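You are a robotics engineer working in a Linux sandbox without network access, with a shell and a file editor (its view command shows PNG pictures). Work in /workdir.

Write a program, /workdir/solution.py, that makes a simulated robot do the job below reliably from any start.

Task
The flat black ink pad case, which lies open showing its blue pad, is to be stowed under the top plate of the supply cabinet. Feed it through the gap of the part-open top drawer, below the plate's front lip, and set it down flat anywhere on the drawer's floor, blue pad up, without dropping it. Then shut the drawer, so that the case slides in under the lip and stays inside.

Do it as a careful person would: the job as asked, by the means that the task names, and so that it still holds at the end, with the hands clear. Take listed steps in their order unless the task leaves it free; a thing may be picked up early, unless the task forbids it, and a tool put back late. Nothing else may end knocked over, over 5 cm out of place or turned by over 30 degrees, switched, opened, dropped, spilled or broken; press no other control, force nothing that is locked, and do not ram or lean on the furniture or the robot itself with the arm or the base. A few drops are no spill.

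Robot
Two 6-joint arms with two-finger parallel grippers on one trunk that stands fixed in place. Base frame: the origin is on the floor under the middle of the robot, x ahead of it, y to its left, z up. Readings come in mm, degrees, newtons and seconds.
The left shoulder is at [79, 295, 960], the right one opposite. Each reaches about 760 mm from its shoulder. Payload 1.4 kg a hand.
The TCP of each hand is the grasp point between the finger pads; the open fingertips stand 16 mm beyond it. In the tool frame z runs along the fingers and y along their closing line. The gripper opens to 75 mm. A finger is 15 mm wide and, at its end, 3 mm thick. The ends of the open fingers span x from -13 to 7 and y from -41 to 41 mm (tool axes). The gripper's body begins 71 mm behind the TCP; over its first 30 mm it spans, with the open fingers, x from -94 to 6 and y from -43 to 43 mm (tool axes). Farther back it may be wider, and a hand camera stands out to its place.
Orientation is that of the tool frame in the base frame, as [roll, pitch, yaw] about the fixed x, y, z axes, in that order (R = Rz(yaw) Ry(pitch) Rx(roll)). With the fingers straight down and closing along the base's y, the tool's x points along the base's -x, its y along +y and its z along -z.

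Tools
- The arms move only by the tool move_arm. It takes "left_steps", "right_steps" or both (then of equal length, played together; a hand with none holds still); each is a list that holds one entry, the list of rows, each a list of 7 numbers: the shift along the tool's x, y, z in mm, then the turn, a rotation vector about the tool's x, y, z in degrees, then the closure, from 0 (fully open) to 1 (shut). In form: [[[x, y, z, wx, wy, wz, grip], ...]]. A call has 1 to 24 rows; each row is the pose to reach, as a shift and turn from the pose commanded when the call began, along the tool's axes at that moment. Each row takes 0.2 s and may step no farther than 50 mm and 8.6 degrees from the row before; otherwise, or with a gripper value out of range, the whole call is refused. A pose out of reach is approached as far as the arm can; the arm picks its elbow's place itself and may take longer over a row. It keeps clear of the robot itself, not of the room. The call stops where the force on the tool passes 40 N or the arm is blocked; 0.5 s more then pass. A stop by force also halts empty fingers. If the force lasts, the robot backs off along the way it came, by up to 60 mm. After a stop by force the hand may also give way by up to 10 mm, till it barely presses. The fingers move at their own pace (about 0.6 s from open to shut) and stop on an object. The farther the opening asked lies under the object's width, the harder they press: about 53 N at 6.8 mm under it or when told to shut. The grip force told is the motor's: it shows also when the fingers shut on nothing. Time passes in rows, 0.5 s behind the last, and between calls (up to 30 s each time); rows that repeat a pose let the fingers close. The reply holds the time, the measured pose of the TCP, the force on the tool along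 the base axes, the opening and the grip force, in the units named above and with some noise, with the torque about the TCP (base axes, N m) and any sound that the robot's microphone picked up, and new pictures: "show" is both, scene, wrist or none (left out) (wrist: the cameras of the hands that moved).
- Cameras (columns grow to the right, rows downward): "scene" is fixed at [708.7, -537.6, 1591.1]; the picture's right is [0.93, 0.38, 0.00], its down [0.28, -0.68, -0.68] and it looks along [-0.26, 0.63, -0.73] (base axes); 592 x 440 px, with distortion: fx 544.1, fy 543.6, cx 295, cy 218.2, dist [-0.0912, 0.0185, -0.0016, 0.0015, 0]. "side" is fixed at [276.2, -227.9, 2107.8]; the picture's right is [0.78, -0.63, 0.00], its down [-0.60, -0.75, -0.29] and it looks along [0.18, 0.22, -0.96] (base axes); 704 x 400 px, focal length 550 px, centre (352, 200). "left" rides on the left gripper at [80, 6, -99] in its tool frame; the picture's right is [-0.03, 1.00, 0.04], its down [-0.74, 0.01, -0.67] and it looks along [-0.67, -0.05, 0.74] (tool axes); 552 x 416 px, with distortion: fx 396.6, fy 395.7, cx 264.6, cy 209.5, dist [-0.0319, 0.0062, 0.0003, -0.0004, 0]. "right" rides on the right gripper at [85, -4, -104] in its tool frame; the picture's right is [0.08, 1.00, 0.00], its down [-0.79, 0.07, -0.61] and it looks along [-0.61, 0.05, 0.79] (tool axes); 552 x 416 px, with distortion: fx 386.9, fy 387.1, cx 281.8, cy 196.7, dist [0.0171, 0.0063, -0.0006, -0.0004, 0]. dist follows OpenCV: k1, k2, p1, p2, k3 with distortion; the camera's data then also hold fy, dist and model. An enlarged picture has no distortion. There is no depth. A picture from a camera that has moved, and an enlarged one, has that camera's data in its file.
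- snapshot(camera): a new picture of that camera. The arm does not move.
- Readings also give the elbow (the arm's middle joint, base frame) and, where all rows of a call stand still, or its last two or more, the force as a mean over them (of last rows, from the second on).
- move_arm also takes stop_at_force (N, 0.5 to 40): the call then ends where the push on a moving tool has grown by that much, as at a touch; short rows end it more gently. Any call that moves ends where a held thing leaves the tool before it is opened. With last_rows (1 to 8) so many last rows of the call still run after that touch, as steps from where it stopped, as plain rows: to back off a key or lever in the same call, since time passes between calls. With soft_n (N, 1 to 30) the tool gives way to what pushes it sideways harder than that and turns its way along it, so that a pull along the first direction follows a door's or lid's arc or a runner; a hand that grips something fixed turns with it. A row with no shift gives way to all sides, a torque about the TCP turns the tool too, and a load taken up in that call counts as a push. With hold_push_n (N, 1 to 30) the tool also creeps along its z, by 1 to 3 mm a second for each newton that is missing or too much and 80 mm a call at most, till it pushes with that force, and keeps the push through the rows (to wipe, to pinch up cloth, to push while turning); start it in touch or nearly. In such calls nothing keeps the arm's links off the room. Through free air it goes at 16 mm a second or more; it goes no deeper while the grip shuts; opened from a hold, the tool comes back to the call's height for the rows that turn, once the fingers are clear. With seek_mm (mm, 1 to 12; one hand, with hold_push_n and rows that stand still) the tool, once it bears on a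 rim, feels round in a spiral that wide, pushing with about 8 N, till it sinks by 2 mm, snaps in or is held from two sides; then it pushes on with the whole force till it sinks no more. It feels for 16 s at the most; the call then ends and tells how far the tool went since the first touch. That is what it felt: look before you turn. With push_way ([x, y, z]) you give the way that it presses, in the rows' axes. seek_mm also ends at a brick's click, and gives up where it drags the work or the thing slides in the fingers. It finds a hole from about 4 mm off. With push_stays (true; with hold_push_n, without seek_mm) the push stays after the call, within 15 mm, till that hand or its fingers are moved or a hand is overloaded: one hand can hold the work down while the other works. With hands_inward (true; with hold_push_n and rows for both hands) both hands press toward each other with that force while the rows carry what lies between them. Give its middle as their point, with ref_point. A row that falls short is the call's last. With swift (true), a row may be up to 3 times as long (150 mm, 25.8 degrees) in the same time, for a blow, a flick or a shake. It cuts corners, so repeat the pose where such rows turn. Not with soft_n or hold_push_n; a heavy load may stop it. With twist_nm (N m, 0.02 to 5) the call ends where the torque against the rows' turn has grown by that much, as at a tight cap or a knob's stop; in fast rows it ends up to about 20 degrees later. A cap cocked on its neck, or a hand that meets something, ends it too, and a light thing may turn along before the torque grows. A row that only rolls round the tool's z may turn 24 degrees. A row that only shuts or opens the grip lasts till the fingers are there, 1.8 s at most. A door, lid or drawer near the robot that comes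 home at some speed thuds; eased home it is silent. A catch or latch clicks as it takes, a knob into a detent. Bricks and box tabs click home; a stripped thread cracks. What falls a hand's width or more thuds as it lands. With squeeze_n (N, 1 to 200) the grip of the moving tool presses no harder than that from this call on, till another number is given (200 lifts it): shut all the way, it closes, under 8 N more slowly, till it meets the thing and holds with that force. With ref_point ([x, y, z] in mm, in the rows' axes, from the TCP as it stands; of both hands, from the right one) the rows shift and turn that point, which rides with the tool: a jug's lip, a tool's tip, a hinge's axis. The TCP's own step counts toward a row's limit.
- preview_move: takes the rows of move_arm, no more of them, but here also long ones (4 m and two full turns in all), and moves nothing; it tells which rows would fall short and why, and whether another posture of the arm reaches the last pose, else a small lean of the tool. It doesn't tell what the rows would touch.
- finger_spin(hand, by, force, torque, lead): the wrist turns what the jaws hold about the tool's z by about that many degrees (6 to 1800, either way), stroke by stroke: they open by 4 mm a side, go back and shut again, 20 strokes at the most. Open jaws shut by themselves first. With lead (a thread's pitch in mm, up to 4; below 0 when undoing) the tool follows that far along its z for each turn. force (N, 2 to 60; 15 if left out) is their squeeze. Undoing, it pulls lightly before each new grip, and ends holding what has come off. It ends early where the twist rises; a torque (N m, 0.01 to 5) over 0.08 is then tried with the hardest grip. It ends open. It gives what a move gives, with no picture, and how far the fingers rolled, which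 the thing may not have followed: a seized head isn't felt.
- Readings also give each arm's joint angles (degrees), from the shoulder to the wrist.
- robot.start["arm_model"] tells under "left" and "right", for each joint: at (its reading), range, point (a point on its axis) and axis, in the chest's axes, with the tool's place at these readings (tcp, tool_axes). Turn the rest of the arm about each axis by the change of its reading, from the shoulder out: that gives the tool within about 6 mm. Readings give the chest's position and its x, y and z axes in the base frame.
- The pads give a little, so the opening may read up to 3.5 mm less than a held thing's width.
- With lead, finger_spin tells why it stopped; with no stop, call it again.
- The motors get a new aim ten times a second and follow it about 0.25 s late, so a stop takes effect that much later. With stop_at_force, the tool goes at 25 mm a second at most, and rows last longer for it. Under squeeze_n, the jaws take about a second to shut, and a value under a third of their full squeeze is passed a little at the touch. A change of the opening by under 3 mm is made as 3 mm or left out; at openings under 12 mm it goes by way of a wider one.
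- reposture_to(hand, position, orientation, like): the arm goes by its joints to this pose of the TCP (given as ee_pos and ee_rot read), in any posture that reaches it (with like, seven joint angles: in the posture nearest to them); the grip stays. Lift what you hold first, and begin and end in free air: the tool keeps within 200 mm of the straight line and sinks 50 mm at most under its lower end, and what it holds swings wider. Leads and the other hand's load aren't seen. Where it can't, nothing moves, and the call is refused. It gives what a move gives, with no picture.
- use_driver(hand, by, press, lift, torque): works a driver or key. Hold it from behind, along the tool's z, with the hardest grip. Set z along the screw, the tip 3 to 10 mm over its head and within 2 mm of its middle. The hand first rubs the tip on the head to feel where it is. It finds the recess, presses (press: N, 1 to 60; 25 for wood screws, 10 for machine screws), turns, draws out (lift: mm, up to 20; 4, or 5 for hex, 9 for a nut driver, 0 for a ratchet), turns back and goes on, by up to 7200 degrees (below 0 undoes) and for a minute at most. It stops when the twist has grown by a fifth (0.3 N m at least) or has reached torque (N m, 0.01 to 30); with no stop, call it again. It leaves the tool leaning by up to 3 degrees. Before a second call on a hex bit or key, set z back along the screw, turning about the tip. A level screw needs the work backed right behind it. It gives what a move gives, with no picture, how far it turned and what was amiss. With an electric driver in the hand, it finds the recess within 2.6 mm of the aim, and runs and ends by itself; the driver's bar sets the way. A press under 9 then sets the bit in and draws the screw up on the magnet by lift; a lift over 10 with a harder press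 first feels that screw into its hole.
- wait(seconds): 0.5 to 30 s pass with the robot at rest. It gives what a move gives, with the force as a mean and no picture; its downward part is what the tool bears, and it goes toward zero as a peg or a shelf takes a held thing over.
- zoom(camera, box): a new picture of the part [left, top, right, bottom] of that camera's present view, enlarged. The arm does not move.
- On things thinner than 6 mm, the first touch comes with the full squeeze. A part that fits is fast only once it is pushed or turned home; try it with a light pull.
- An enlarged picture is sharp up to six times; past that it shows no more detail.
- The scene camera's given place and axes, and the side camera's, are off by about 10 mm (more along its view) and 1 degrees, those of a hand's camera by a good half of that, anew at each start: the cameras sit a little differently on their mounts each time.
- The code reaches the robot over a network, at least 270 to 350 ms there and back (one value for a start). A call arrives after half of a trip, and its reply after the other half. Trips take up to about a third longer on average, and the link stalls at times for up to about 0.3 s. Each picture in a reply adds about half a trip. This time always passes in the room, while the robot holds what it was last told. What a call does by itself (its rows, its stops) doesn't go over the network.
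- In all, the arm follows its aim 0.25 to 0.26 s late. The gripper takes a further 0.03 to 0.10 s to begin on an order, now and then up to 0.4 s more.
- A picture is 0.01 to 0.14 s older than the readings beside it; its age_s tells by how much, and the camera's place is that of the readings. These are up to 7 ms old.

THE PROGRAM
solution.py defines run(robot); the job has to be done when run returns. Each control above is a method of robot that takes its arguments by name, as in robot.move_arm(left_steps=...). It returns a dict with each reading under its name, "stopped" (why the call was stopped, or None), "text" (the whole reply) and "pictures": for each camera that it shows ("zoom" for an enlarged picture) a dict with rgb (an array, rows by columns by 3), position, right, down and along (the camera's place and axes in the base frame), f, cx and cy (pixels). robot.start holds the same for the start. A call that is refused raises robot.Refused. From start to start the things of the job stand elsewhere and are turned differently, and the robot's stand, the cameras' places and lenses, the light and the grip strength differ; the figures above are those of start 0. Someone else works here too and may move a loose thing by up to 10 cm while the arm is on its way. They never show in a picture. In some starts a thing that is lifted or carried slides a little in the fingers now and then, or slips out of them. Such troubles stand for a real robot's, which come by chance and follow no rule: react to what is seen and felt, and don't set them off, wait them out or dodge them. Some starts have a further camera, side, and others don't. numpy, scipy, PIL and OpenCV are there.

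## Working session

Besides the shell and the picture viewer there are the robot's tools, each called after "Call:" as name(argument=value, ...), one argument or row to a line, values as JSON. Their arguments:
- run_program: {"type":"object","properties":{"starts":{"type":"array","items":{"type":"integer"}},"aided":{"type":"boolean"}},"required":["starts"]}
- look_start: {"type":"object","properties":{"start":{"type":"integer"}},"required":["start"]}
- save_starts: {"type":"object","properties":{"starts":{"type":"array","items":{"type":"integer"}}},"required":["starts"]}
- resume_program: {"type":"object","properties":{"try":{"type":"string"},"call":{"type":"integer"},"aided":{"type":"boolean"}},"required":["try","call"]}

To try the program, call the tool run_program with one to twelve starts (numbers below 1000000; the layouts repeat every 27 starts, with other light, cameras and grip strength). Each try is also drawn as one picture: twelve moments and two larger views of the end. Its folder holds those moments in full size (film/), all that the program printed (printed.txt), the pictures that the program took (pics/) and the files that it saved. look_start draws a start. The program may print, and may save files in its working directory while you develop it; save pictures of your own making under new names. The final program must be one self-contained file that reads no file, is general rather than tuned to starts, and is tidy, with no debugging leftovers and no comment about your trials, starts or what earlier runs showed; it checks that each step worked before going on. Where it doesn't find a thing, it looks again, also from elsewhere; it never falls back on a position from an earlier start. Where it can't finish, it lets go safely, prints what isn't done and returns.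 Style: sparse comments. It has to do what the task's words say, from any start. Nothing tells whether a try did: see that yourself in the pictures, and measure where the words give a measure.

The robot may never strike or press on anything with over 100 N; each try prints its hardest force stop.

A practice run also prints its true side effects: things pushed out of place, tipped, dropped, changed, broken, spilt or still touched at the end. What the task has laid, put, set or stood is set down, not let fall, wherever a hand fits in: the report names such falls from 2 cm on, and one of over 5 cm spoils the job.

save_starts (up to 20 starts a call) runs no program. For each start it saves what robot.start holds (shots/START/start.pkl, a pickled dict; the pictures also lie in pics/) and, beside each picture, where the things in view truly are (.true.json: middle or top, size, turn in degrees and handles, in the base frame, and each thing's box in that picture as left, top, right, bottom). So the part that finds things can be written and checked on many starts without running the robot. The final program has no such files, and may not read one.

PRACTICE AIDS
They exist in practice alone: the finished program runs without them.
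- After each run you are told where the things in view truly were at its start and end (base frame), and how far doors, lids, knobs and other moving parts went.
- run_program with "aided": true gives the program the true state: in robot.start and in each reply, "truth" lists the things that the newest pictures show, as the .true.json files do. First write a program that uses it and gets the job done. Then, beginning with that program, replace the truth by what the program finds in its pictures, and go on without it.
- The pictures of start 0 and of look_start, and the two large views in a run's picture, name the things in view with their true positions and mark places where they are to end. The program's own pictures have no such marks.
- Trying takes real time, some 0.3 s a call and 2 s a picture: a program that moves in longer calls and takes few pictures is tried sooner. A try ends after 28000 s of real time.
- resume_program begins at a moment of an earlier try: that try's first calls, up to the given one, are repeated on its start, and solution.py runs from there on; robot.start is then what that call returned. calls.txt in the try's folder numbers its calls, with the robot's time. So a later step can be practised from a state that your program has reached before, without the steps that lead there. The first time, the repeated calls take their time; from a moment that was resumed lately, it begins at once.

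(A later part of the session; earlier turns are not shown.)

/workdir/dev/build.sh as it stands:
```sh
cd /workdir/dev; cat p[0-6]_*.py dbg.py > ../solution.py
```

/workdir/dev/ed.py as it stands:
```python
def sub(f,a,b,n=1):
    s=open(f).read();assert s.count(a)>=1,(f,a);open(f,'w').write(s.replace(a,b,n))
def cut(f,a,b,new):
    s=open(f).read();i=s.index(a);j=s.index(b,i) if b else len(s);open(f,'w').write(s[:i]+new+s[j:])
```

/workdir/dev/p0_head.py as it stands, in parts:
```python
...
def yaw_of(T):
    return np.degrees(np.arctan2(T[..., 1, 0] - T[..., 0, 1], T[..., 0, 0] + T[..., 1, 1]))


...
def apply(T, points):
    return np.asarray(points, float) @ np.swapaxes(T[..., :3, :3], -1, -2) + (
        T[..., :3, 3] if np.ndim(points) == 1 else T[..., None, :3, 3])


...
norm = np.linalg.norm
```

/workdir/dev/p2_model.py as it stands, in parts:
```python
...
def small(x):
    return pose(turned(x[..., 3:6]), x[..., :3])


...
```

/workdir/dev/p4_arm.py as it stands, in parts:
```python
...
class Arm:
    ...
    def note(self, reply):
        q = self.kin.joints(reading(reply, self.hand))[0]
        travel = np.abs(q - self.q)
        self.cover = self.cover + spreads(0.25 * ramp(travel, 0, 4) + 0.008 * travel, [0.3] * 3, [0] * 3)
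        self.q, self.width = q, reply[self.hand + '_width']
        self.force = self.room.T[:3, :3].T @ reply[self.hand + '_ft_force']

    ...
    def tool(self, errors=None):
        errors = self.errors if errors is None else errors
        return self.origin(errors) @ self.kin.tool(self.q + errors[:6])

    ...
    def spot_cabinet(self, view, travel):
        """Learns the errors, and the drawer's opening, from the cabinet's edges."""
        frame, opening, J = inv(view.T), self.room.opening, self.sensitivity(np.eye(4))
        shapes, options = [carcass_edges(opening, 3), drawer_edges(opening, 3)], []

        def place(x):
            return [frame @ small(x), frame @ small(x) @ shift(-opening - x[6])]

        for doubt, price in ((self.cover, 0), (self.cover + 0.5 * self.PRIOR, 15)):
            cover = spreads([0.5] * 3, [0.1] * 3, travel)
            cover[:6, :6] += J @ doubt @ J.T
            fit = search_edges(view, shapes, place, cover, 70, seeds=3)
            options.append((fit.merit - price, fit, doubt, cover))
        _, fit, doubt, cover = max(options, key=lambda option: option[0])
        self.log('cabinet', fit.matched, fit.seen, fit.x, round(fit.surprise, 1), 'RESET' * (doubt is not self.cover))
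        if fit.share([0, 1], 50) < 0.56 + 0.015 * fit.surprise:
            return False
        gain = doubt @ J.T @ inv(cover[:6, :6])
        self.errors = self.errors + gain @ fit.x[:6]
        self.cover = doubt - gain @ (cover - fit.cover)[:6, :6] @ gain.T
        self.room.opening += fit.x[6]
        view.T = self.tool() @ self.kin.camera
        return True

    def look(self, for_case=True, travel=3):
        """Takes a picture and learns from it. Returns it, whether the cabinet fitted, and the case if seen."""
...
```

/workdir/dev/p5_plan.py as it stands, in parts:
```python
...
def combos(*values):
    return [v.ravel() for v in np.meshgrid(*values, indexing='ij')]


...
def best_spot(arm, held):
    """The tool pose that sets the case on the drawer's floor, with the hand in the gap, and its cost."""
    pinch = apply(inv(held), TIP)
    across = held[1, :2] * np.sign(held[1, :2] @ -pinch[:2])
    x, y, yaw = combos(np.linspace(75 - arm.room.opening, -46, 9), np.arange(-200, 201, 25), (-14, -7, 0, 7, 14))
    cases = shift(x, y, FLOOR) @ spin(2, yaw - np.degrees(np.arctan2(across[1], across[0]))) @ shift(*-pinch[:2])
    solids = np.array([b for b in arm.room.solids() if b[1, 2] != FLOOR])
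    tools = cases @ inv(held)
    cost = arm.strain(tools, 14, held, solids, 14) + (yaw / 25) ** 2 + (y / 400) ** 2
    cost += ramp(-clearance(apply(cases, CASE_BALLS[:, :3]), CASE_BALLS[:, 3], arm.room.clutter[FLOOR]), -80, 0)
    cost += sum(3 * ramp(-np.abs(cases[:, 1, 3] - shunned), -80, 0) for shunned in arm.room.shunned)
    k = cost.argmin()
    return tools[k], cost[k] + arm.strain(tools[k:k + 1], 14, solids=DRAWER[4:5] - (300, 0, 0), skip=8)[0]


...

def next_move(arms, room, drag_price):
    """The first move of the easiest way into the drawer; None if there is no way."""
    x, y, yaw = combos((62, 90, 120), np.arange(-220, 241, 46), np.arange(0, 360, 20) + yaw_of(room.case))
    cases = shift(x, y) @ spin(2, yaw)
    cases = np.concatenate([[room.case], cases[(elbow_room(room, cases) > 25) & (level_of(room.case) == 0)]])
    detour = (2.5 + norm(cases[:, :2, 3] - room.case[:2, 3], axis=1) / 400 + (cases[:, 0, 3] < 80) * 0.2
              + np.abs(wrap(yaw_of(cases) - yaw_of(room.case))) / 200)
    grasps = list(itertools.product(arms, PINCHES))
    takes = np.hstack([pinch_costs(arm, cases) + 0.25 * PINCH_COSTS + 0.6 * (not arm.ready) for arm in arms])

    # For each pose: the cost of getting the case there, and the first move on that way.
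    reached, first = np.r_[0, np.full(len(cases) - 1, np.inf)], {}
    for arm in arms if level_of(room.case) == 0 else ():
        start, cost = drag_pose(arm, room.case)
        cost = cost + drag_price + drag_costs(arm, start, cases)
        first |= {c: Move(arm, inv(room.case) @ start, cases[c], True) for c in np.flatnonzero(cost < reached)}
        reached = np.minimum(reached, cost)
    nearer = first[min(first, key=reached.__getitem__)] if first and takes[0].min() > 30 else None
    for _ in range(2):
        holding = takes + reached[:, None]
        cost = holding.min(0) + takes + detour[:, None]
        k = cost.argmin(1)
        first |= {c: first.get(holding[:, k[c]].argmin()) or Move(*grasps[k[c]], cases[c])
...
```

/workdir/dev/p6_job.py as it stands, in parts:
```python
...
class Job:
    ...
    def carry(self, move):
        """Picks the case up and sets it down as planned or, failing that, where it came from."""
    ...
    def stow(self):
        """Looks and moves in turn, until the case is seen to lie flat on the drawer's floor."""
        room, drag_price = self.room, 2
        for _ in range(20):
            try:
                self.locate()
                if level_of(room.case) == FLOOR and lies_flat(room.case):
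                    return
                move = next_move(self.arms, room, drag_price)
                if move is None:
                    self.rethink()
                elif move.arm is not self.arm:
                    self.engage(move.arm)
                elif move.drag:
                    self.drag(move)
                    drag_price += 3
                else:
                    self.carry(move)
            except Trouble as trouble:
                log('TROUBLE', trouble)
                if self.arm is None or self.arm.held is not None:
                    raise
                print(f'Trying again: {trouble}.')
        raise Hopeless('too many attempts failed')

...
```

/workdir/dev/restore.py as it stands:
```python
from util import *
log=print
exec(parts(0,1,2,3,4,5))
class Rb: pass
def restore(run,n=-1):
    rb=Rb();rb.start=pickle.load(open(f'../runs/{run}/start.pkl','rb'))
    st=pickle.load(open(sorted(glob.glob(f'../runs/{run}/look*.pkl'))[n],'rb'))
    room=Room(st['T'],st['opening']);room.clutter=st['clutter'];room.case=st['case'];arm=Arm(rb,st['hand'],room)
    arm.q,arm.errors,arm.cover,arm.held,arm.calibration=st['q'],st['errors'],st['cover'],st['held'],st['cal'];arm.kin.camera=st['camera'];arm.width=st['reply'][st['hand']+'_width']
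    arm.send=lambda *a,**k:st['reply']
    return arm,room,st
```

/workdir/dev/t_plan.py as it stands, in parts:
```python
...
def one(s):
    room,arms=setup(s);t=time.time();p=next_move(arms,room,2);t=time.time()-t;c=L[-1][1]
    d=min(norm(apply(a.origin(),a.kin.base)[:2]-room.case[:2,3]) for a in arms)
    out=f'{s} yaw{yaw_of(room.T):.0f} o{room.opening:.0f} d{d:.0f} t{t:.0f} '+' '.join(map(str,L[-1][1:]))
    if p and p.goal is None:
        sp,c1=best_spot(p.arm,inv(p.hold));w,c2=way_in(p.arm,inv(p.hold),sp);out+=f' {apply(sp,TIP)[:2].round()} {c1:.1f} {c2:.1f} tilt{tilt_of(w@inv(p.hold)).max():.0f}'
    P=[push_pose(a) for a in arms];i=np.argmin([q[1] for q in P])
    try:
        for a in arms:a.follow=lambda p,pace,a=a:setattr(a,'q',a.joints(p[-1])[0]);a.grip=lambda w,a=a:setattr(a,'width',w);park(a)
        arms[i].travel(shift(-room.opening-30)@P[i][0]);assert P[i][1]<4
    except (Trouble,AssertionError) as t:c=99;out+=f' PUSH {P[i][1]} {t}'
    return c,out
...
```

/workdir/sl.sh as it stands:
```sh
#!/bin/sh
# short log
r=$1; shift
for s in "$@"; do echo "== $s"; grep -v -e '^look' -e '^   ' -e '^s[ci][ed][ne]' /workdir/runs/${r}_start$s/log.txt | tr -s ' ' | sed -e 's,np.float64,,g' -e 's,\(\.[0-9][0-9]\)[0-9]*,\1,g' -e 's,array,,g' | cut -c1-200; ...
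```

View /workdir/pics/a.png

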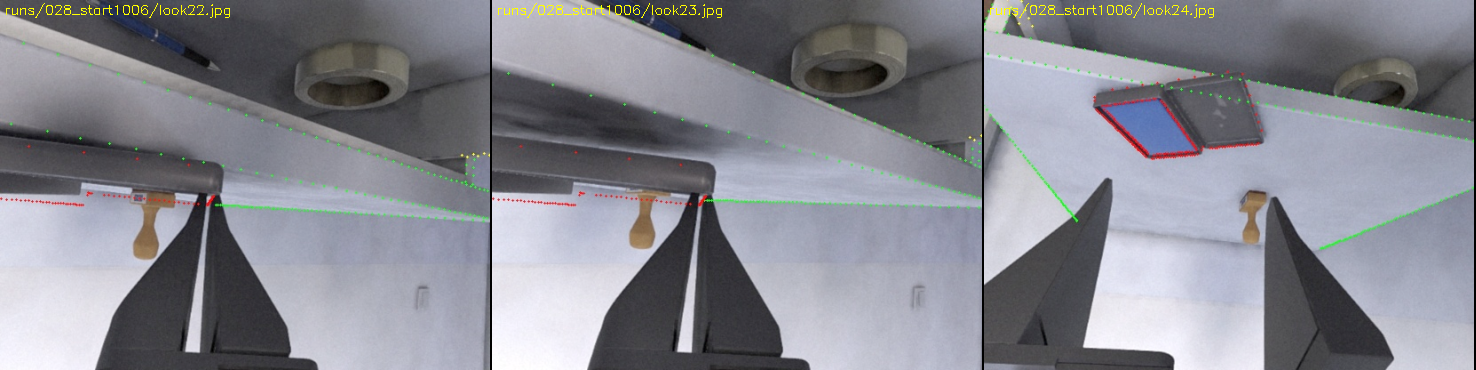

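```bash
cd /workdir/dev; cat > x_reset.py <<'E'
import os;os.environ['OMP_NUM_THREADS']=os.environ['OPENBLAS_NUM_THREADS']='1'
import restore as R
from restore import *
R.log=lambda *a:None
import re
fits=[]
se=R.search_edges
def spy(view,shapes,*a,**k):
    f=se(view,shapes,*a,**k)
    if len(shapes)==2:fits.append(f)
    return f
R.search_edges=spy
for f in sorted(glob.glob('../runs/02[3-8]_start*/log.txt')):
    run=f.split('/')[2]
    for l in open(f):
        if l.startswith('look'):n=int(l.split()[1])
        if 'RESET' in l:
            arm,room,st=restore(run,n);arm.note(st['reply']);p=arm.tool()[:3,3];fits.clear();arm.look(*st['a'],**st['k']);a,b=fits
            d=apply(small(b.x),p)-apply(small(a.x),p)
            print(run,n,'H' if arm.held is not None else ' ',a.matched,a.seen,b.matched,b.seen,'gain',round(b.merit-a.merit),'d',d,round(norm(d)))
E
python3 x_reset.py | awk '$NF>=5'
```

```text
023_start12 7 H [19 84] [ 35 109] [ 34 110] [ 34 111] gain 40 d [-0.3  1.1 -4.4] 5
023_start15 7 H [23 27] [51 27] [39 28] [51 28] gain 18 d [ 3.9 -6.1 -0.6] 7
023_start23 7 H [ 27 109] [ 27 135] [ 23 135] [ 26 137] gain 21 d [-4.5  3.6 -6.3] 9
023_start41 11 H [68 88] [ 88 110] [ 81 103] [ 90 111] gain 28 d [-3.6  4.8 -1.6] 6
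023_start9 1   [207  14] [252  14] [245  11] [249  13] gain 37 d [-3.6  0.3  8.2] 9
023_start9 7 H [42 70] [71 70] [64 70] [69 70] gain 25 d [ 0.3 -5.9 -0.5] 6
023_start97 2   [52 82] [74 83] [75 81] [75 82] gain 35 d [-4.1 -5.2 -4.7] 8
023_start97 14   [144  84] [144 115] [143 108] [143 113] gain 24 d [ 0.7 -4.5 -0.9] 5
024_start25 4 H [16 52] [19 76] [16 78] [19 78] gain 25 d [-2.7 -1.9 -7.4] 8
024_start26 9 H [49 79] [58 90] [53 99] [ 56 101] gain 23 d [-1.5 -8.3 -0.3] 8
024_start94 0   [122 164] [123 193] [126 207] [126 215] gain 40 d [ 6.3 11.  -4.4] 13
024_start94 14 H [69 84] [ 78 110] [ 67 105] [ 76 115] gain 18 d [-2.   5.2 -2.2] 6
024_start96 1   [122  17] [135  29] [123  30] [133  30] gain 15 d [-1.1 10.5  1.7] 11
024_start96 13 H [47 83] [63 98] [62 95] [63 98] gain 27 d [-5.7  6.2 -1.7] 9
026_start86 15 H [35 74] [35 92] [35 92] [35 92] gain 18 d [-3.1  2.1 -5.1] 6
027_start0 7 H [30 43] [33 56] [33 56] [33 56] gain 16 d [-3.2 -6.8 -7.4] 11
027_start12 7 H [28 97] [ 38 111] [ 37 112] [ 37 112] gain 24 d [ 0.1  1.4 -5.3] 5
027_start13 6 H [17 60] [18 84] [14 84] [17 84] gain 21 d [-3.8 -4.5 -7.2] 9
027_start2 10 H [61 88] [100 109] [ 76 105] [ 97 111] gain 33 d [-1.2 11.  -0.5] 11
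027_start6 1   [96  9] [138   9] [126   5] [144  10] gain 22 d [ 3.9 -4.6  4.7] 8
027_start6 4   [107   6] [156   6] [141   6] [155   6] gain 34 d [ 2.6 -0.7  7.3] 8
027_start9 7 H [20 51] [32 67] [17 70] [31 70] gain 15 d [-0.5 -2.  -4. ] 5
028_start1001 6   [123   0] [170   0] [153   0] [174   0] gain 32 d [ 2.2 -1.7 -4.4] 5
028_start1001 10 H [23 35] [25 59] [21 60] [24 60] gain 23 d [-6.6 -4.8 -6. ] 10
028_start1002 10 H [11  9] [11 27] [12 28] [12 28] gain 20 d [-0.2 -7.9 -4.3] 9
028_start1002 12 H [67 64] [74 79] [69 80] [74 85] gain 16 d [-1.2 14.9 -0.5] 15
028_start1004 1   [104   7] [181   7] [159   6] [184   6] gain 51 d [-5.3  2.9  2.8] 7
028_start1004 2   [33  0] [55  0] [64  0] [66  0] gain 27 d [4.8 1.5 3.3] 6
028_start1006 18 H [164   4] [212   7] [178   6] [210   8] gain 16 d [-4.3 -2.9  1.3] 5
028_start1006 23 H [151   6] [205   7] [165   3] [187   5] gain 16 d [-16.4  -7.6   6.4] 19
028_start1006 24   [188   3] [207   8] [211   9] [217  10] gain 27 d [10.6  5.9 -6.3] 14
028_start1006 34   [287  87] [300 157] [297 158] [299 158] gain 80 d [ 0.6 -1.7 -4.7] 5
028_start1009 11 H [68 75] [71 89] [93 83] [99 88] gain 25 d [-4.9  3.8 -1.2] 6
028_start1010 10   [156  93] [157 123] [152 119] [155 122] gain 23 d [ 0.1 -4.8 -1.7] 5
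```

```bash
cd /workdir/dev; python3 - <<'E'
from ed import *
sub('p4_arm.py','0.5 * self.PRIOR, 15)','0.5 * self.PRIOR, 11)')
sub('p4_arm.py','''            options.append((fit.merit - price, fit, doubt, cover))''','''            jump = norm((small(fit.x) @ self.tool() - self.tool())[:3, 3])
            options.append((fit.merit - price - jump, fit, doubt, cover))''')
sub('p5_plan.py','''np.arange(-200, 201, 25), (-14, -7, 0, 7, 14))''','''range(-195, 196, 13), range(-21, 22, 7))''')
sub('p5_plan.py','''def next_move(arms, room, drag_price):
    """The first move of the easiest way into the drawer; None if there is no way."""
    x, y, yaw = combos((62, 90, 120), np.arange(-220, 241, 46), np.arange(0, 360, 20) + yaw_of(room.case))
''','''def next_move(arms, room, drags, carries):
    """The first move of the easiest way into the drawer, or None. Moves already made count against more of them."""
    depths = (62, 90, 120, np.clip(room.case[0, 3] + 5, 76, 150))
    x, y, yaw = combos(depths, np.arange(-220, 241, 46), np.arange(0, 360, 20) + yaw_of(room.case))
''')
sub('p5_plan.py','''    detour = (2.5 + norm(''','''    detour = (2.5 + 2 * carries + norm(''')
sub('p5_plan.py','cost + drag_price + drag_costs','cost + 2 + 3 * drags + drag_costs')
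sub('p6_job.py','room, drag_price = self.room, 2','room, drags, carries = self.room, 0, 0')
sub('p6_job.py','room, drag_price)','room, drags, carries)')
sub('p6_job.py','drag_price += 3','drags += 1')
sub('p6_job.py','''                    self.carry(move)
''','''                    self.carry(move)
                    carries += 1
''')
sub('t_plan.py','next_move(arms,room,2)','next_move(arms,room,0,0)')
E
sh build.sh; time python3 t_plan.py "[0,19,20,37,38,40,50,63,86,97]" 0
```

```text
0 yaw45 o185 d596 t1 1.4 left  [-54.  24.   2.] 36 None [-70.   0.] 0.1 0.4 tilt10
19 yaw3 o175 d684 t1 13.1 right  [-54.  24.   2.] 60 (array([62., 10.]), 112)
20 yaw51 o151 d551 t2 8.4 left drag [-34.4  23.6   4.1] 30 (array([ 90., 194.]), -110)
37 yaw46 o153 d635 t2 12.3 left  [54. 24.  2.] 60 (array([ 90., 240.]), 170)
38 yaw-87 o206 d777 t1 9.6 right drag [-33.4  39.5   8.2] 58 (array([ 120., -174.]), 98)
40 yaw6 o185 d725 t0 12.6 left drag [-35.4  32.5   5.7] 58 (array([  90., -174.]), -12)
50 yaw46 o185 d644 t1 9.0 left  [-28.   70.5   2. ] 41 (array([116.6, 148. ]), 1)
63 yaw-46 o156 d813 t1 26.9 right drag [-46.9 -34.2  16.8] 67 (array([  86.9, -174. ]), 45)
86 yaw-95 o220 d806 t1 27.0 right drag [45.1 68.5  5.8] 62 (array([ 90., -82.]), -133)
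97 yaw49 o185 d654 t1 5.0 left  [-54.  48.   2.] 41 None [-78.  13.] 1.1 0.5 tilt15
[ 8.6 10.9 13.  26.9] 0
real	0m7.448s
user	0m13.584s
sys	0m0.625s
```

Call:
run_program(
  starts=[1000,1001,1006,1007,1012,1013,1014,1015,1016,1017,1018,1019],
)

```text
start 1000: the program ran to its end; ended at 252 s after 123 calls; force stops 0; side effects: none; picture: runs/030_start1000/film.png
truly, at the start (base frame, mm): ink pad middle [900.0, 362.0, 915.0], turned -139.0 degrees; top supply cabinet drawer inside top [703.0, 188.0, 769.0], turned -132.0 degrees; top supply cabinet drawer middle [654.0, 233.0, 788.0], slid to 213.6 (shut 0.0, open 475.0)
truly, at the end (base frame, mm): ink pad middle [686.0, 2.0, 777.0], turned 159.0 degrees; top supply cabinet drawer middle [813.0, 90.0, 788.0], slid to -0.0 (shut 0.0, open 475.0); wrapped notebook pack middle [422.0, -500.0, 1080.0], turned -130.0 degrees; wrapped notebook pack middle [354.0, -573.0, 1080.0], turned -135.0 degrees
truly, parts that move: top supply cabinet drawer slides from 0 (shut) to 475 (open) mm: 213.6 at the start, 0 to 213.6 on the way, -0 at the end; second supply cabinet drawer slides from 0 (shut) to 475 (open) mm: 0 at the start, 0 to 0 on the way, 0 at the end; third supply cabinet drawer slides from 0 (shut) to 475 (open) mm: 0 at the start, 0 to 0 on the way, 0 at the end

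start 1001: the program ran to its end; ended at 172 s after 85 calls; force stops 0; side effects: none; picture: runs/030_start1001/film.png
truly, at the start (base frame, mm): ink pad middle [708.0, 189.0, 899.0], turned 112.0 degrees; top supply cabinet drawer inside top [783.0, 151.0, 753.0], turned -46.0 degrees; top supply cabinet drawer middle [735.0, 105.0, 772.0], slid to 185.0 (shut 0.0, open 475.0); roll of clear tape middle [672.0, 204.0, 765.0], turned 59.0 degrees
truly, at the end (base frame, mm): ink pad middle [859.0, 149.0, 761.0], turned 38.0 degrees; top supply cabinet drawer middle [868.0, 234.0, 772.0], slid to 0.1 (shut 0.0, open 475.0)
truly, parts that move: top supply cabinet drawer slides from 0 (shut) to 475 (open) mm: 185 at the start, 0 to 185 on the way, 0.1 at the end; second supply cabinet drawer slides from 0 (shut) to 475 (open) mm: 0 at the start, 0 to 0 on the way, 0 at the end; third supply cabinet drawer slides from 0 (shut) to 475 (open) mm: 0 at the start, 0 to 0 on the way, 0 at the end

start 1006: the program ran to its end; ended at 313 s after 155 calls; force stops 0; side effects: none; picture: runs/030_start1006/film.png
truly, at the start (base frame, mm): ink pad middle [688.0, 93.0, 915.0], turned 21.0 degrees; top supply cabinet drawer inside top [752.0, -116.0, 770.0], turned -84.0 degrees; top supply cabinet drawer middle [686.0, -122.0, 788.0], slid to 170.5 (shut 0.0, open 475.0)
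truly, at the end (base frame, mm): ink pad middle [842.0, -140.0, 778.0], turned 82.0 degrees; top supply cabinet drawer middle [856.0, -105.0, 788.0], slid to 0.3 (shut 0.0, open 475.0)
truly, parts that move: top supply cabinet drawer slides from 0 (shut) to 475 (open) mm: 170.5 at the start, 0 to 170.5 on the way, 0.3 at the end; second supply cabinet drawer slides from 0 (shut) to 475 (open) mm: 0 at the start, 0 to 0 on the way, 0 at the end; notebook cover turns from 0 (shut) to 185 (open) degrees: -0 at the start, -0 to -0 on the way, -0 at the end; third supply cabinet drawer slides from 0 (shut) to 475 (open) mm: 0 at the start, 0 to 0 on the way, 0 at the end

start 1007: the program ran to its end; ended at 140 s after 69 calls; force stops 0; side effects: none; picture: runs/030_start1007/film.png
truly, at the start (base frame, mm): ink pad middle [620.0, 247.0, 896.0], turned 127.0 degrees; top supply cabinet drawer inside top [755.0, 128.0, 750.0], turned -46.0 degrees; top supply cabinet drawer middle [707.0, 82.0, 769.0], slid to 198.9 (shut 0.0, open 475.0)
truly, at the end (base frame, mm): ink pad middle [824.0, 188.0, 758.0], turned 127.0 degrees; top supply cabinet drawer middle [850.0, 220.0, 769.0], slid to -0.0 (shut 0.0, open 475.0)
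truly, parts that move: top supply cabinet drawer slides from 0 (shut) to 475 (open) mm: 198.9 at the start, -0 to 198.9 on the way, -0 at the end; second supply cabinet drawer slides from 0 (shut) to 475 (open) mm: 0 at the start, 0 to 0 on the way, 0 at the end; third supply cabinet drawer slides from 0 (shut) to 475 (open) mm: 0 at the start, 0 to 0 on the way, 0 at the end
Trying again: the case is not seen where it was.

start 1012: the program ran to its end; ended at 121 s after 56 calls; force stops 0; side effects: none; picture: runs/030_start1012/film.png
truly, at the start (base frame, mm): ink pad middle [578.0, 259.0, 909.0], turned 39.0 degrees; top supply cabinet drawer inside top [715.0, 137.0, 764.0], turned -39.0 degrees; top supply cabinet drawer middle [673.0, 85.0, 782.0], slid to 198.8 (shut 0.0, open 475.0)
truly, at the end (base frame, mm): ink pad middle [795.0, 182.0, 772.0], turned 44.0 degrees; top supply cabinet drawer middle [798.0, 240.0, 782.0], slid to -0.0 (shut 0.0, open 475.0); rubber stamp middle [689.0, 363.0, 940.0], turned 51.0 degrees
truly, parts that move: top supply cabinet drawer slides from 0 (shut) to 475 (open) mm: 198.8 at the start, 0 to 198.8 on the way, -0 at the end; second supply cabinet drawer slides from 0 (shut) to 475 (open) mm: 0 at the start, 0 to 0 on the way, 0 at the end; third supply cabinet drawer slides from 0 (shut) to 475 (open) mm: 0 at the start, 0 to 0 on the way, 0 at the end

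start 1013: the program ran to its end; ended at 281 s after 134 calls; force stops 0; side effects: none; picture: runs/030_start1013/film.png
truly, at the start (base frame, mm): ink pad middle [735.0, 175.0, 914.0], turned -25.0 degrees; top supply cabinet drawer inside top [702.0, 144.0, 768.0], turned -135.0 degrees; top supply cabinet drawer middle [655.0, 190.0, 787.0], slid to 213.0 (shut 0.0, open 475.0)
truly, at the end (base frame, mm): ink pad middle [758.0, 39.0, 776.0], turned 44.0 degrees; top supply cabinet drawer middle [806.0, 40.0, 787.0], slid to -0.0 (shut 0.0, open 475.0); wrapped notebook pack middle [388.0, -488.0, 1079.0], turned 177.0 degrees; wrapped notebook pack middle [314.0, -599.0, 1079.0], turned -138.0 degrees; wrapped notebook pack middle [246.0, -673.0, 1079.0], turned -134.0 degrees
truly, parts that move: top supply cabinet drawer slides from 0 (shut) to 475 (open) mm: 213 at the start, 0 to 213 on the way, -0 at the end; notebook cover turns from 0 (shut) to 185 (open) degrees: -0 at the start, -0 to -0 on the way, -0 at the end; second supply cabinet drawer slides from 0 (shut) to 475 (open) mm: 0 at the start, 0 to 0 on the way, 0 at the end; third supply cabinet drawer slides from 0 (shut) to 475 (open) mm: 0 at the start, 0 to 0 on the way, 0 at the end
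Trying again: the case is not seen where it was.

start 1014: the program ran to its end; ended at 159 s after 74 calls; force stops 0; side effects: none; picture: runs/030_start1014/film.png
truly, at the start (base frame, mm): ink pad middle [670.0, 204.0, 911.0], turned -95.0 degrees; top supply cabinet drawer middle [690.0, 51.0, 784.0], slid to 201.9 (shut 0.0, open 475.0)
truly, at the end (base frame, mm): ink pad middle [779.0, 165.0, 773.0], turned -148.0 degrees; top supply cabinet drawer middle [828.0, 198.0, 784.0], slid to -0.0 (shut 0.0, open 475.0)
truly, parts that move: top supply cabinet drawer slides from 0 (shut) to 475 (open) mm: 201.9 at the start, 0 to 201.9 on the way, -0 at the end; second supply cabinet drawer slides from 0 (shut) to 475 (open) mm: 0 at the start, 0 to 0 on the way, 0 at the end; third supply cabinet drawer slides from 0 (shut) to 475 (open) mm: 0 at the start, 0 to 0 on the way, 0 at the end

start 1015: the program ran to its end; ended at 140 s after 67 calls; force stops 0; side effects: none; picture: runs/030_start1015/film.png
truly, at the start (base frame, mm): ink pad middle [567.0, 100.0, 912.0], turned 38.0 degrees; top supply cabinet drawer inside top [629.0, 80.0, 767.0], turned -41.0 degrees; top supply cabinet drawer middle [586.0, 30.0, 785.0], slid to 175.1 (shut 0.0, open 475.0); roll of clear tape middle [491.0, 172.0, 779.0], turned 89.0 degrees; rubber stamp middle [665.0, 229.0, 943.0], turned 49.0 degrees
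truly, at the end (base frame, mm): ink pad middle [708.0, 94.0, 775.0], turned 50.0 degrees; top supply cabinet drawer middle [700.0, 163.0, 785.0], slid to 0.2 (shut 0.0, open 475.0); rubber stamp middle [665.0, 229.0, 943.0], turned 49.0 degrees
truly, parts that move: top supply cabinet drawer slides from 0 (shut) to 475 (open) mm: 175.1 at the start, 0 to 175.1 on the way, 0.2 at the end; second supply cabinet drawer slides from 0 (shut) to 475 (open) mm: 0 at the start, 0 to 0 on the way, 0 at the end; third supply cabinet drawer slides from 0 (shut) to 475 (open) mm: 0 at the start, 0 to 0 on the way, 0 at the end

start 1016: the program ran to its end; ended at 169 s after 89 calls; force stops 0; side effects: none; picture: runs/030_start1016/film.png
truly, at the start (base frame, mm): ink pad middle [746.0, 132.0, 912.0], turned 117.0 degrees; top supply cabinet drawer inside top [778.0, 108.0, 767.0], turned -47.0 degrees; top supply cabinet drawer middle [730.0, 63.0, 785.0], slid to 215.0 (shut 0.0, open 475.0); roll of clear tape middle [652.0, 216.0, 779.0], turned 83.0 degrees
truly, at the end (base frame, mm): ink pad middle [824.0, 181.0, 775.0], turned 37.0 degrees; top supply cabinet drawer middle [888.0, 208.0, 785.0], slid to -0.0 (shut 0.0, open 475.0)
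truly, parts that move: top supply cabinet drawer slides from 0 (shut) to 475 (open) mm: 215 at the start, -0 to 215 on the way, -0 at the end; second supply cabinet drawer slides from 0 (shut) to 475 (open) mm: 0 at the start, 0 to 0 on the way, 0 at the end; third supply cabinet drawer slides from 0 (shut) to 475 (open) mm: 0 at the start, 0 to 0 on the way, 0 at the end

start 1017: the program ran to its end; ended at 168 s after 81 calls; force stops 0; side effects: none; picture: runs/030_start1017/film.png
truly, at the start (base frame, mm): ink pad middle [705.0, 227.0, 904.0], turned -74.0 degrees; top supply cabinet drawer middle [687.0, 169.0, 777.0], slid to 163.4 (shut 0.0, open 475.0); roll of clear tape middle [595.0, 314.0, 770.0], turned 88.0 degrees
truly, at the end (base frame, mm): ink pad middle [766.0, 235.0, 766.0], turned -139.0 degrees; top supply cabinet drawer middle [796.0, 290.0, 777.0], slid to -0.0 (shut 0.0, open 475.0)
truly, parts that move: top supply cabinet drawer slides from 0 (shut) to 475 (open) mm: 163.4 at the start, -0 to 163.4 on the way, -0 at the end; second supply cabinet drawer slides from 0 (shut) to 475 (open) mm: 0 at the start, 0 to 0 on the way, 0 at the end; third supply cabinet drawer slides from 0 (shut) to 475 (open) mm: 0 at the start, 0 to 0 on the way, 0 at the end

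start 1018: the program ran to its end; ended at 126 s after 63 calls; force stops 0; side effects: none; picture: runs/030_start1018/film.png
truly, at the start (base frame, mm): ink pad middle [550.0, 291.0, 899.0], turned 120.0 degrees; top supply cabinet drawer inside top [707.0, 190.0, 753.0], turned -42.0 degrees; top supply cabinet drawer middle [663.0, 141.0, 772.0], slid to 185.0 (shut 0.0, open 475.0); roll of clear tape middle [549.0, 289.0, 765.0], turned 47.0 degrees
truly, at the end (base frame, mm): ink pad middle [777.0, 214.0, 761.0], turned 40.0 degrees; top supply cabinet drawer middle [787.0, 278.0, 772.0], slid to -0.0 (shut 0.0, open 475.0)
truly, parts that move: top supply cabinet drawer slides from 0 (shut) to 475 (open) mm: 185 at the start, -0 to 185 on the way, -0 at the end; second supply cabinet drawer slides from 0 (shut) to 475 (open) mm: 0 at the start, 0 to 0 on the way, 0 at the end; third supply cabinet drawer slides from 0 (shut) to 475 (open) mm: 0 at the start, 0 to 0 on the way, 0 at the end

start 1019: the program ran to its end; ended at 177 s after 81 calls; force stops 0; side effects: none; picture: runs/030_start1019/film.png
truly, at the start (base frame, mm): ink pad middle [609.0, 252.0, 899.0], turned -59.0 degrees; top supply cabinet drawer inside top [712.0, 185.0, 754.0], turned -39.0 degrees; top supply cabinet drawer middle [670.0, 134.0, 772.0], slid to 150.6 (shut 0.0, open 475.0)
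truly, at the end (base frame, mm): ink pad middle [741.0, 179.0, 762.0], turned -145.0 degrees; top supply cabinet drawer middle [765.0, 250.0, 772.0], slid to -0.0 (shut 0.0, open 475.0)
truly, parts that move: top supply cabinet drawer slides from 0 (shut) to 475 (open) mm: 150.6 at the start, -0 to 150.6 on the way, -0 at the end; second supply cabinet drawer slides from 0 (shut) to 475 (open) mm: 0 at the start, 0 to 0 on the way, 0 at the end; third supply cabinet drawer slides from 0 (shut) to 475 (open) mm: 0 at the start, 0 to 0 on the way, 0 at the end
Trying again: the case is not seen where it was.
```

```bash
cd /workdir && sh sl.sh 030 1000 1013 | grep -v -e ^grip -e ^push; grep -h -e '^pushed' -e '^opening' runs/030_start*/log.txt | paste - - | tr -s ' '
```

```text
== 1000
seen [101.3 261.8 0.8] -98.1 tilt 0.11
plan 80 left drag [ 42.9 -66.8 17. ] 80 (([106.3, 194. ]), -98)
touch [-2. 0.9 -1.4] [-8.5 -9.8 3.7]
dragged [-4.1 4.2 -1.5] [1.2 7.3 3.3]
seen [106.9 194.7 2.6] -95.46 tilt 0.43
plan 80 left drag [ 31.9 -57.7 19.2] 58 (([ 90., 148.]), -95)
touch [-3.4 3.1 -1.1] [4. 5. 2.1]
dragged [-0.1 0.4 -1.3] [6.2 7. 1.5]
seen [ 90.3 149.1 -0.2] -91.89 tilt 0.22
plan 21.3 left drag [41.9 9.2 5.7] 58 (([ 90., -128.]), -92)
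touch [-3.9 6.2 4.9] [1.3 1.3 3.1]
dragged [ 4.6 -6. -1.9] [5.3 2.6 6.7]
seen [ 88.1 -132. 0.6] -94.12 tilt 0.71
plan 3.6 left [54. 24. 2.] 41 None
touch [-1.8 4.9 4.3] [7. 2.1 1.8]
spot [ -81.2 -195. -132.5] 1.63 3.1 10.0
down [ -41.1 -147.5 -137.2] 0.17 [-2.3 -2.5 5.1]
seen [ -36.1 -150.6 -137.6] -158.97 tilt 0.76
opening 3.83
end time 252.1 calls 123
== 1013
seen [71.5 55.5 1.7] 19.05 tilt 0.73
plan 11.8 left drag [-29.2 22.9 5.5] 48 (([ 120., -174.]), 19)
TROUBLE the case is not seen where it was
seen [121.6 123.1 0.9] 19.77 tilt 0.39
plan 29.4 left drag [-48.5 33.4 5.8] 67 (([ 120., -174.]), 20)
touch [2.2 0.4 3.1] [-3. -2.2 3. ]
dragged [-3. -1. 4.4] [0.5 6.6 7.6]
seen [116.3 56.4 1.3] 28.34 tilt 0.98
plan 18.8 left drag [-32.5 50.6 5.7] 58 (([90., 10.]), 28)
touch [ 2.6 0.6 -0.1] [0.4 0.3 1.8]
dragged [ 0.3 -0.3 -2.5] [4.9 4. 2.5]
seen [95.4 27.4 1.8] 45.26 tilt 0.49
plan 6.9 left [ 0. 70.5 2. ] 60 (([ 62., -174.]), 45)
touch [11.9 -1.9 3.7] [7. 4.4 2.9]
down [ 67.3 -171.8 7.5] 2.58 [-0.7 0.3 4. ]
seen [ 55.5 -180.5 -0. ] 45.0 tilt 0.45
plan 1.9 left [ 0. 70.5 2. ] 36 None
touch [ 6.5 -3.4 5.2] [9.4 2.5 5.1]
spot [-103. -26. -130.9] 0.35 0.34 15.0
down [ -29. -25.7 -136.5] 1.08 [-3.4 -1.4 3.7]
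seen [ -30.6 -29.1 -141.5] 87.88 tilt 0.45
opening 4.86
end time 280.8 calls 134
pushed [0.7 5.9 3.9] [-12. -6.1 4.4]	opening 3.83
pushed [ 6.7 7.6 -8.9] [-8. 8.9 4.2]	opening 0.75
pushed [-0.8 -2.3 -3.7] [-15.3 -3. 5.6]	opening 2.87
pushed [1.4 4.8 0.3] [-6.7 9.8 6.1]	opening 1.53
pushed [-1.5 8.2 0.3] [-4.2 1. -0.3]	opening 1.61
pushed [8.2 8.4 7.4] [-10.3 -4.9 4.6]	opening 4.86
pushed [-0.1 0.7 11.4] [-6.1 6.2 2.9]	opening 2.2
pushed [ 2.1 -4.8 -1.3] [-13. 5.8 5.3]	opening 1.97
pushed [ 8.6 7.4 -1.7] [-8.2 9.2 3.7]	opening 4.25
pushed [ 8.7 4.4 -0.5] [-4.5 7.3 4.3]	opening 3.13
pushed [ 0.9 14.3 -1.2] [-6.9 5.7 1.3]	opening 0.3
pushed [ 1.9 4.9 -4.3] [-6.1 0. 1.6]	opening 0.31
```

Call:
run_program(
  starts=[20011,31337,45678,58021,77777,123456,250003,314159,480020,600013,765432,987654],
)

```text
start 20011: the program ran to its end; ended at 217 s after 109 calls; force stops 0; side effects: none; picture: runs/031_start20011/film.png
truly, at the start (base frame, mm): ink pad middle [778.0, 180.0, 906.0], turned -19.0 degrees; top supply cabinet drawer inside top [693.0, 55.0, 761.0], turned -131.0 degrees; top supply cabinet drawer middle [643.0, 98.0, 779.0], slid to 205.9 (shut 0.0, open 475.0)
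truly, at the end (base frame, mm): ink pad middle [753.0, -35.0, 769.0], turned 49.0 degrees; top supply cabinet drawer middle [798.0, -37.0, 779.0], slid to 0.3 (shut 0.0, open 475.0); wrapped notebook pack middle [414.0, -632.0, 1072.0], turned -129.0 degrees; wrapped notebook pack middle [347.0, -706.0, 1072.0], turned -134.0 degrees
truly, parts that move: top supply cabinet drawer slides from 0 (shut) to 475 (open) mm: 205.9 at the start, 0 to 205.9 on the way, 0.3 at the end; second supply cabinet drawer slides from 0 (shut) to 475 (open) mm: 0 at the start, 0 to 0 on the way, 0 at the end; notebook cover turns from 0 (shut) to 185 (open) degrees: -0 at the start, -0 to -0 on the way, -0 at the end; third supply cabinet drawer slides from 0 (shut) to 475 (open) mm: 0 at the start, 0 to 0 on the way, 0 at the end

start 31337: the program ran to its end; ended at 199 s after 94 calls; force stops 0; side effects: none; picture: runs/031_start31337/film.png
truly, at the start (base frame, mm): ink pad middle [798.0, -66.0, 897.0], turned 27.0 degrees; top supply cabinet drawer inside top [794.0, -121.0, 751.0], turned -137.0 degrees; top supply cabinet drawer middle [749.0, -72.0, 770.0], slid to 185.0 (shut 0.0, open 475.0)
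truly, at the end (base frame, mm): ink pad middle [808.0, -227.0, 759.0], turned 36.0 degrees; top supply cabinet drawer inside top [919.0, -258.0, 751.0], turned -137.0 degrees; top supply cabinet drawer middle [874.0, -209.0, 770.0], slid to -0.0 (shut 0.0, open 475.0); wrapped notebook pack middle [429.0, -716.0, 1062.0], turned -156.0 degrees
truly, parts that move: top supply cabinet drawer slides from 0 (shut) to 475 (open) mm: 185 at the start, -0 to 185 on the way, -0 at the end; second supply cabinet drawer slides from 0 (shut) to 475 (open) mm: 0 at the start, 0 to 0 on the way, 0 at the end; third supply cabinet drawer slides from 0 (shut) to 475 (open) mm: 0 at the start, 0 to 0 on the way, 0 at the end

start 45678: the program ran to its end; ended at 172 s after 79 calls; force stops 0; side effects: none; picture: runs/031_start45678/film.png
truly, at the start (base frame, mm): ink pad middle [795.0, -444.0, 913.0], turned 33.0 degrees; top supply cabinet drawer inside top [574.0, -426.0, 767.0], turned -180.0 degrees; top supply cabinet drawer middle [574.0, -360.0, 786.0], slid to 220.7 (shut 0.0, open 475.0); rubber stamp middle [579.0, -608.0, 944.0], turned -90.0 degrees
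truly, at the end (base frame, mm): ink pad middle [520.0, -545.0, 775.0], turned 91.0 degrees; top supply cabinet drawer middle [575.0, -581.0, 786.0], slid to -0.0 (shut 0.0, open 475.0); rubber stamp middle [579.0, -608.0, 944.0], turned -90.0 degrees
truly, parts that move: top supply cabinet drawer slides from 0 (shut) to 475 (open) mm: 220.7 at the start, 0 to 220.7 on the way, -0 at the end; second supply cabinet drawer slides from 0 (shut) to 475 (open) mm: 0 at the start, 0 to 0 on the way, 0 at the end; third supply cabinet drawer slides from 0 (shut) to 475 (open) mm: 0 at the start, 0 to 0 on the way, 0 at the end

start 58021: the program ran to its end; ended at 177 s after 84 calls; force stops 0; side effects: none; picture: runs/031_start58021/film.png
truly, at the start (base frame, mm): ink pad middle [689.0, 164.0, 904.0], turned 59.0 degrees; top supply cabinet drawer inside top [817.0, 88.0, 758.0], turned -51.0 degrees; top supply cabinet drawer middle [765.0, 46.0, 777.0], slid to 172.8 (shut 0.0, open 475.0)
truly, at the end (base frame, mm): ink pad middle [832.0, 118.0, 766.0], turned 26.0 degrees; top supply cabinet drawer middle [899.0, 155.0, 777.0], slid to -0.0 (shut 0.0, open 475.0)
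truly, parts that move: top supply cabinet drawer slides from 0 (shut) to 475 (open) mm: 172.8 at the start, -0 to 172.8 on the way, -0 at the end; second supply cabinet drawer slides from 0 (shut) to 475 (open) mm: 0 at the start, 0 to 0 on the way, 0 at the end; third supply cabinet drawer slides from 0 (shut) to 475 (open) mm: 0 at the start, 0 to 0 on the way, 0 at the end
Trying again: the case is not seen where it was.

start 77777: the program ran to its end; ended at 184 s after 91 calls; force stops 0; side effects: none; picture: runs/031_start77777/film.png
truly, at the start (base frame, mm): ink pad middle [675.0, 135.0, 900.0], turned 117.0 degrees; top supply cabinet drawer inside top [730.0, 131.0, 755.0], turned -47.0 degrees; top supply cabinet drawer middle [681.0, 87.0, 773.0], slid to 185.0 (shut 0.0, open 475.0); roll of clear tape middle [631.0, 286.0, 767.0], turned 79.0 degrees; pen middle [708.0, 190.0, 760.0], turned 70.0 degrees
truly, at the end (base frame, mm): ink pad middle [788.0, 176.0, 763.0], turned 43.0 degrees; top supply cabinet drawer middle [817.0, 212.0, 773.0], slid to -0.0 (shut 0.0, open 475.0)
truly, parts that move: top supply cabinet drawer slides from 0 (shut) to 475 (open) mm: 185 at the start, -0 to 185 on the way, -0 at the end; second supply cabinet drawer slides from 0 (shut) to 475 (open) mm: 0 at the start, 0 to 0 on the way, 0 at the end; third supply cabinet drawer slides from 0 (shut) to 475 (open) mm: 0 at the start, 0 to 0 on the way, 0 at the end

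start 123456: the program ran to its end; ended at 126 s after 63 calls; force stops 0; side effects: none; picture: runs/031_start123456/film.png
truly, at the start (base frame, mm): ink pad middle [403.0, 674.0, 906.0], turned -65.0 degrees; top supply cabinet drawer inside top [555.0, 625.0, 760.0], turned -2.0 degrees; top supply cabinet drawer middle [553.0, 559.0, 779.0], slid to 222.4 (shut 0.0, open 475.0); roll of clear tape middle [389.0, 610.0, 772.0], turned 128.0 degrees; rubber stamp middle [399.0, 813.0, 937.0], turned 88.0 degrees
truly, at the end (base frame, mm): ink pad middle [618.0, 752.0, 768.0], turned -90.0 degrees; top supply cabinet drawer middle [559.0, 781.0, 779.0], slid to -0.0 (shut 0.0, open 475.0); packing carton middle [480.0, -675.0, 1037.0], turned 88.0 degrees
truly, parts that move: top supply cabinet drawer slides from 0 (shut) to 475 (open) mm: 222.4 at the start, -0 to 222.4 on the way, -0 at the end; second supply cabinet drawer slides from 0 (shut) to 475 (open) mm: 0 at the start, 0 to 0 on the way, 0 at the end; third supply cabinet drawer slides from 0 (shut) to 475 (open) mm: 0 at the start, 0 to 0 on the way, 0 at the end

start 250003: the program ran to its end; ended at 146 s after 70 calls; force stops 0; side effects: none; picture: runs/031_start250003/film.png
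truly, at the start (base frame, mm): ink pad middle [639.0, 175.0, 898.0], turned -84.0 degrees; top supply cabinet drawer middle [658.0, 84.0, 771.0], slid to 185.0 (shut 0.0, open 475.0); roll of clear tape middle [580.0, 206.0, 764.0], turned 91.0 degrees
truly, at the end (base frame, mm): ink pad middle [771.0, 158.0, 760.0], turned -142.0 degrees; top supply cabinet drawer middle [787.0, 217.0, 771.0], slid to -0.0 (shut 0.0, open 475.0)
truly, parts that move: top supply cabinet drawer slides from 0 (shut) to 475 (open) mm: 185 at the start, -0 to 185 on the way, -0 at the end; second supply cabinet drawer slides from 0 (shut) to 475 (open) mm: 0 at the start, 0 to 0 on the way, 0 at the end; notebook cover turns from 0 (shut) to 185 (open) degrees: -0 at the start, -0 to -0 on the way, -0 at the end; third supply cabinet drawer slides from 0 (shut) to 475 (open) mm: 0 at the start, 0 to 0 on the way, 0 at the end
Trying again: the case is not seen where it was.

start 314159: the program ran to its end; ended at 164 s after 81 calls; force stops 0; side effects: none; picture: runs/031_start314159/film.png
truly, at the start (base frame, mm): ink pad middle [594.0, -646.0, 901.0], turned -70.0 degrees; top supply cabinet drawer inside top [549.0, -650.0, 755.0], turned -180.0 degrees; top supply cabinet drawer middle [548.0, -584.0, 774.0], slid to 207.9 (shut 0.0, open 475.0); wrapped notebook pack middle [-120.0, -870.0, 1066.0], turned 132.0 degrees
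truly, at the end (base frame, mm): ink pad middle [504.0, -750.0, 763.0], turned -90.0 degrees; top supply cabinet drawer middle [549.0, -791.0, 774.0], slid to -0.0 (shut 0.0, open 475.0)
truly, parts that move: top supply cabinet drawer slides from 0 (shut) to 475 (open) mm: 207.9 at the start, 0 to 207.9 on the way, -0 at the end; second supply cabinet drawer slides from 0 (shut) to 475 (open) mm: 0 at the start, 0 to 0 on the way, 0 at the end; third supply cabinet drawer slides from 0 (shut) to 475 (open) mm: 0 at the start, 0 to 0 on the way, 0 at the end

start 480020: the program ran to its end; ended at 120 s after 64 calls; force stops 0; side effects: none; picture: runs/031_start480020/film.png
truly, at the start (base frame, mm): ink pad middle [675.0, 172.0, 905.0], turned 65.0 degrees; top supply cabinet drawer inside top [727.0, 159.0, 760.0], turned -45.0 degrees; top supply cabinet drawer middle [680.0, 112.0, 778.0], slid to 185.0 (shut 0.0, open 475.0); roll of clear tape middle [573.0, 275.0, 772.0], turned 29.0 degrees
truly, at the end (base frame, mm): ink pad middle [798.0, 196.0, 768.0], turned 46.0 degrees; top supply cabinet drawer middle [810.0, 243.0, 778.0], slid to -0.0 (shut 0.0, open 475.0)
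truly, parts that move: top supply cabinet drawer slides from 0 (shut) to 475 (open) mm: 185 at the start, -0 to 185 on the way, -0 at the end; second supply cabinet drawer slides from 0 (shut) to 475 (open) mm: 0 at the start, 0 to 0 on the way, 0 at the end; third supply cabinet drawer slides from 0 (shut) to 475 (open) mm: 0 at the start, 0 to 0 on the way, 0 at the end

start 600013: the program ran to its end; ended at 44 s after 17 calls; force stops 0; side effects: none; picture: runs/031_start600013/film.png
truly, at the start (base frame, mm): ink pad middle [836.0, -100.0, 913.0], turned 30.0 degrees; top supply cabinet drawer inside top [758.0, -278.0, 767.0], turned -132.0 degrees; top supply cabinet drawer middle [709.0, -233.0, 785.0], slid to 154.9 (shut 0.0, open 475.0)
truly, at the end (base frame, mm): ink pad middle [836.0, -100.0, 913.0], turned 30.0 degrees; top supply cabinet drawer middle [709.0, -233.0, 785.0], slid to 154.9 (shut 0.0, open 475.0)
truly, parts that move: top supply cabinet drawer slides from 0 (shut) to 475 (open) mm: 154.9 at the start, 154.9 to 154.9 on the way, 154.9 at the end; second supply cabinet drawer slides from 0 (shut) to 475 (open) mm: 0 at the start, 0 to 0 on the way, 0 at the end
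Trying again: no way into the drawer was found.
Trying again: no way into the drawer was found.
The case is not stowed and the drawer is not shut: the arms cannot reach the case and a free place for it.

start 765432: the program ran to its end; ended at 135 s after 63 calls; force stops 0; side effects: none; picture: runs/031_start765432/film.png
truly, at the start (base frame, mm): ink pad middle [471.0, 141.0, 914.0], turned 89.0 degrees; top supply cabinet drawer inside top [616.0, 0.0, 768.0], turned -46.0 degrees; top supply cabinet drawer middle [568.0, -45.0, 787.0], slid to 195.6 (shut 0.0, open 475.0); roll of clear tape middle [488.0, 106.0, 780.0], turned 84.0 degrees
truly, at the end (base frame, mm): ink pad middle [716.0, 12.0, 776.0], turned 36.0 degrees; top supply cabinet drawer middle [709.0, 90.0, 787.0], slid to -0.0 (shut 0.0, open 475.0); roll of clear tape middle [630.0, 242.0, 780.0], turned 84.0 degrees; rubber stamp middle [681.0, 159.0, 945.0], turned 44.0 degrees
truly, parts that move: top supply cabinet drawer slides from 0 (shut) to 475 (open) mm: 195.6 at the start, 0 to 195.6 on the way, -0 at the end; second supply cabinet drawer slides from 0 (shut) to 475 (open) mm: 0 at the start, 0 to 0 on the way, 0 at the end; notebook cover turns from 0 (shut) to 185 (open) degrees: -0 at the start, -0 to -0 on the way, -0 at the end; third supply cabinet drawer slides from 0 (shut) to 475 (open) mm: 0 at the start, 0 to 0 on the way, 0 at the end

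start 987654: the program ran to its end; ended at 142 s after 67 calls; force stops 0; side effects: none; picture: runs/031_start987654/film.png
truly, at the start (base frame, mm): ink pad middle [463.0, 174.0, 899.0], turned 168.0 degrees; top supply cabinet drawer middle [564.0, -39.0, 772.0], slid to 215.8 (shut 0.0, open 475.0); roll of clear tape middle [479.0, 110.0, 765.0], turned 85.0 degrees
truly, at the end (base frame, mm): ink pad middle [688.0, 81.0, 761.0], turned -141.0 degrees; top supply cabinet drawer middle [716.0, 115.0, 772.0], slid to -0.0 (shut 0.0, open 475.0); roll of clear tape middle [633.0, 266.0, 765.0], turned 85.0 degrees
truly, parts that move: top supply cabinet drawer slides from 0 (shut) to 475 (open) mm: 215.8 at the start, 0 to 215.8 on the way, -0 at the end; second supply cabinet drawer slides from 0 (shut) to 475 (open) mm: 0 at the start, 0 to 0 on the way, 0 at the end; third supply cabinet drawer slides from 0 (shut) to 475 (open) mm: 0 at the start, 0 to 0 on the way, 0 at the end
```

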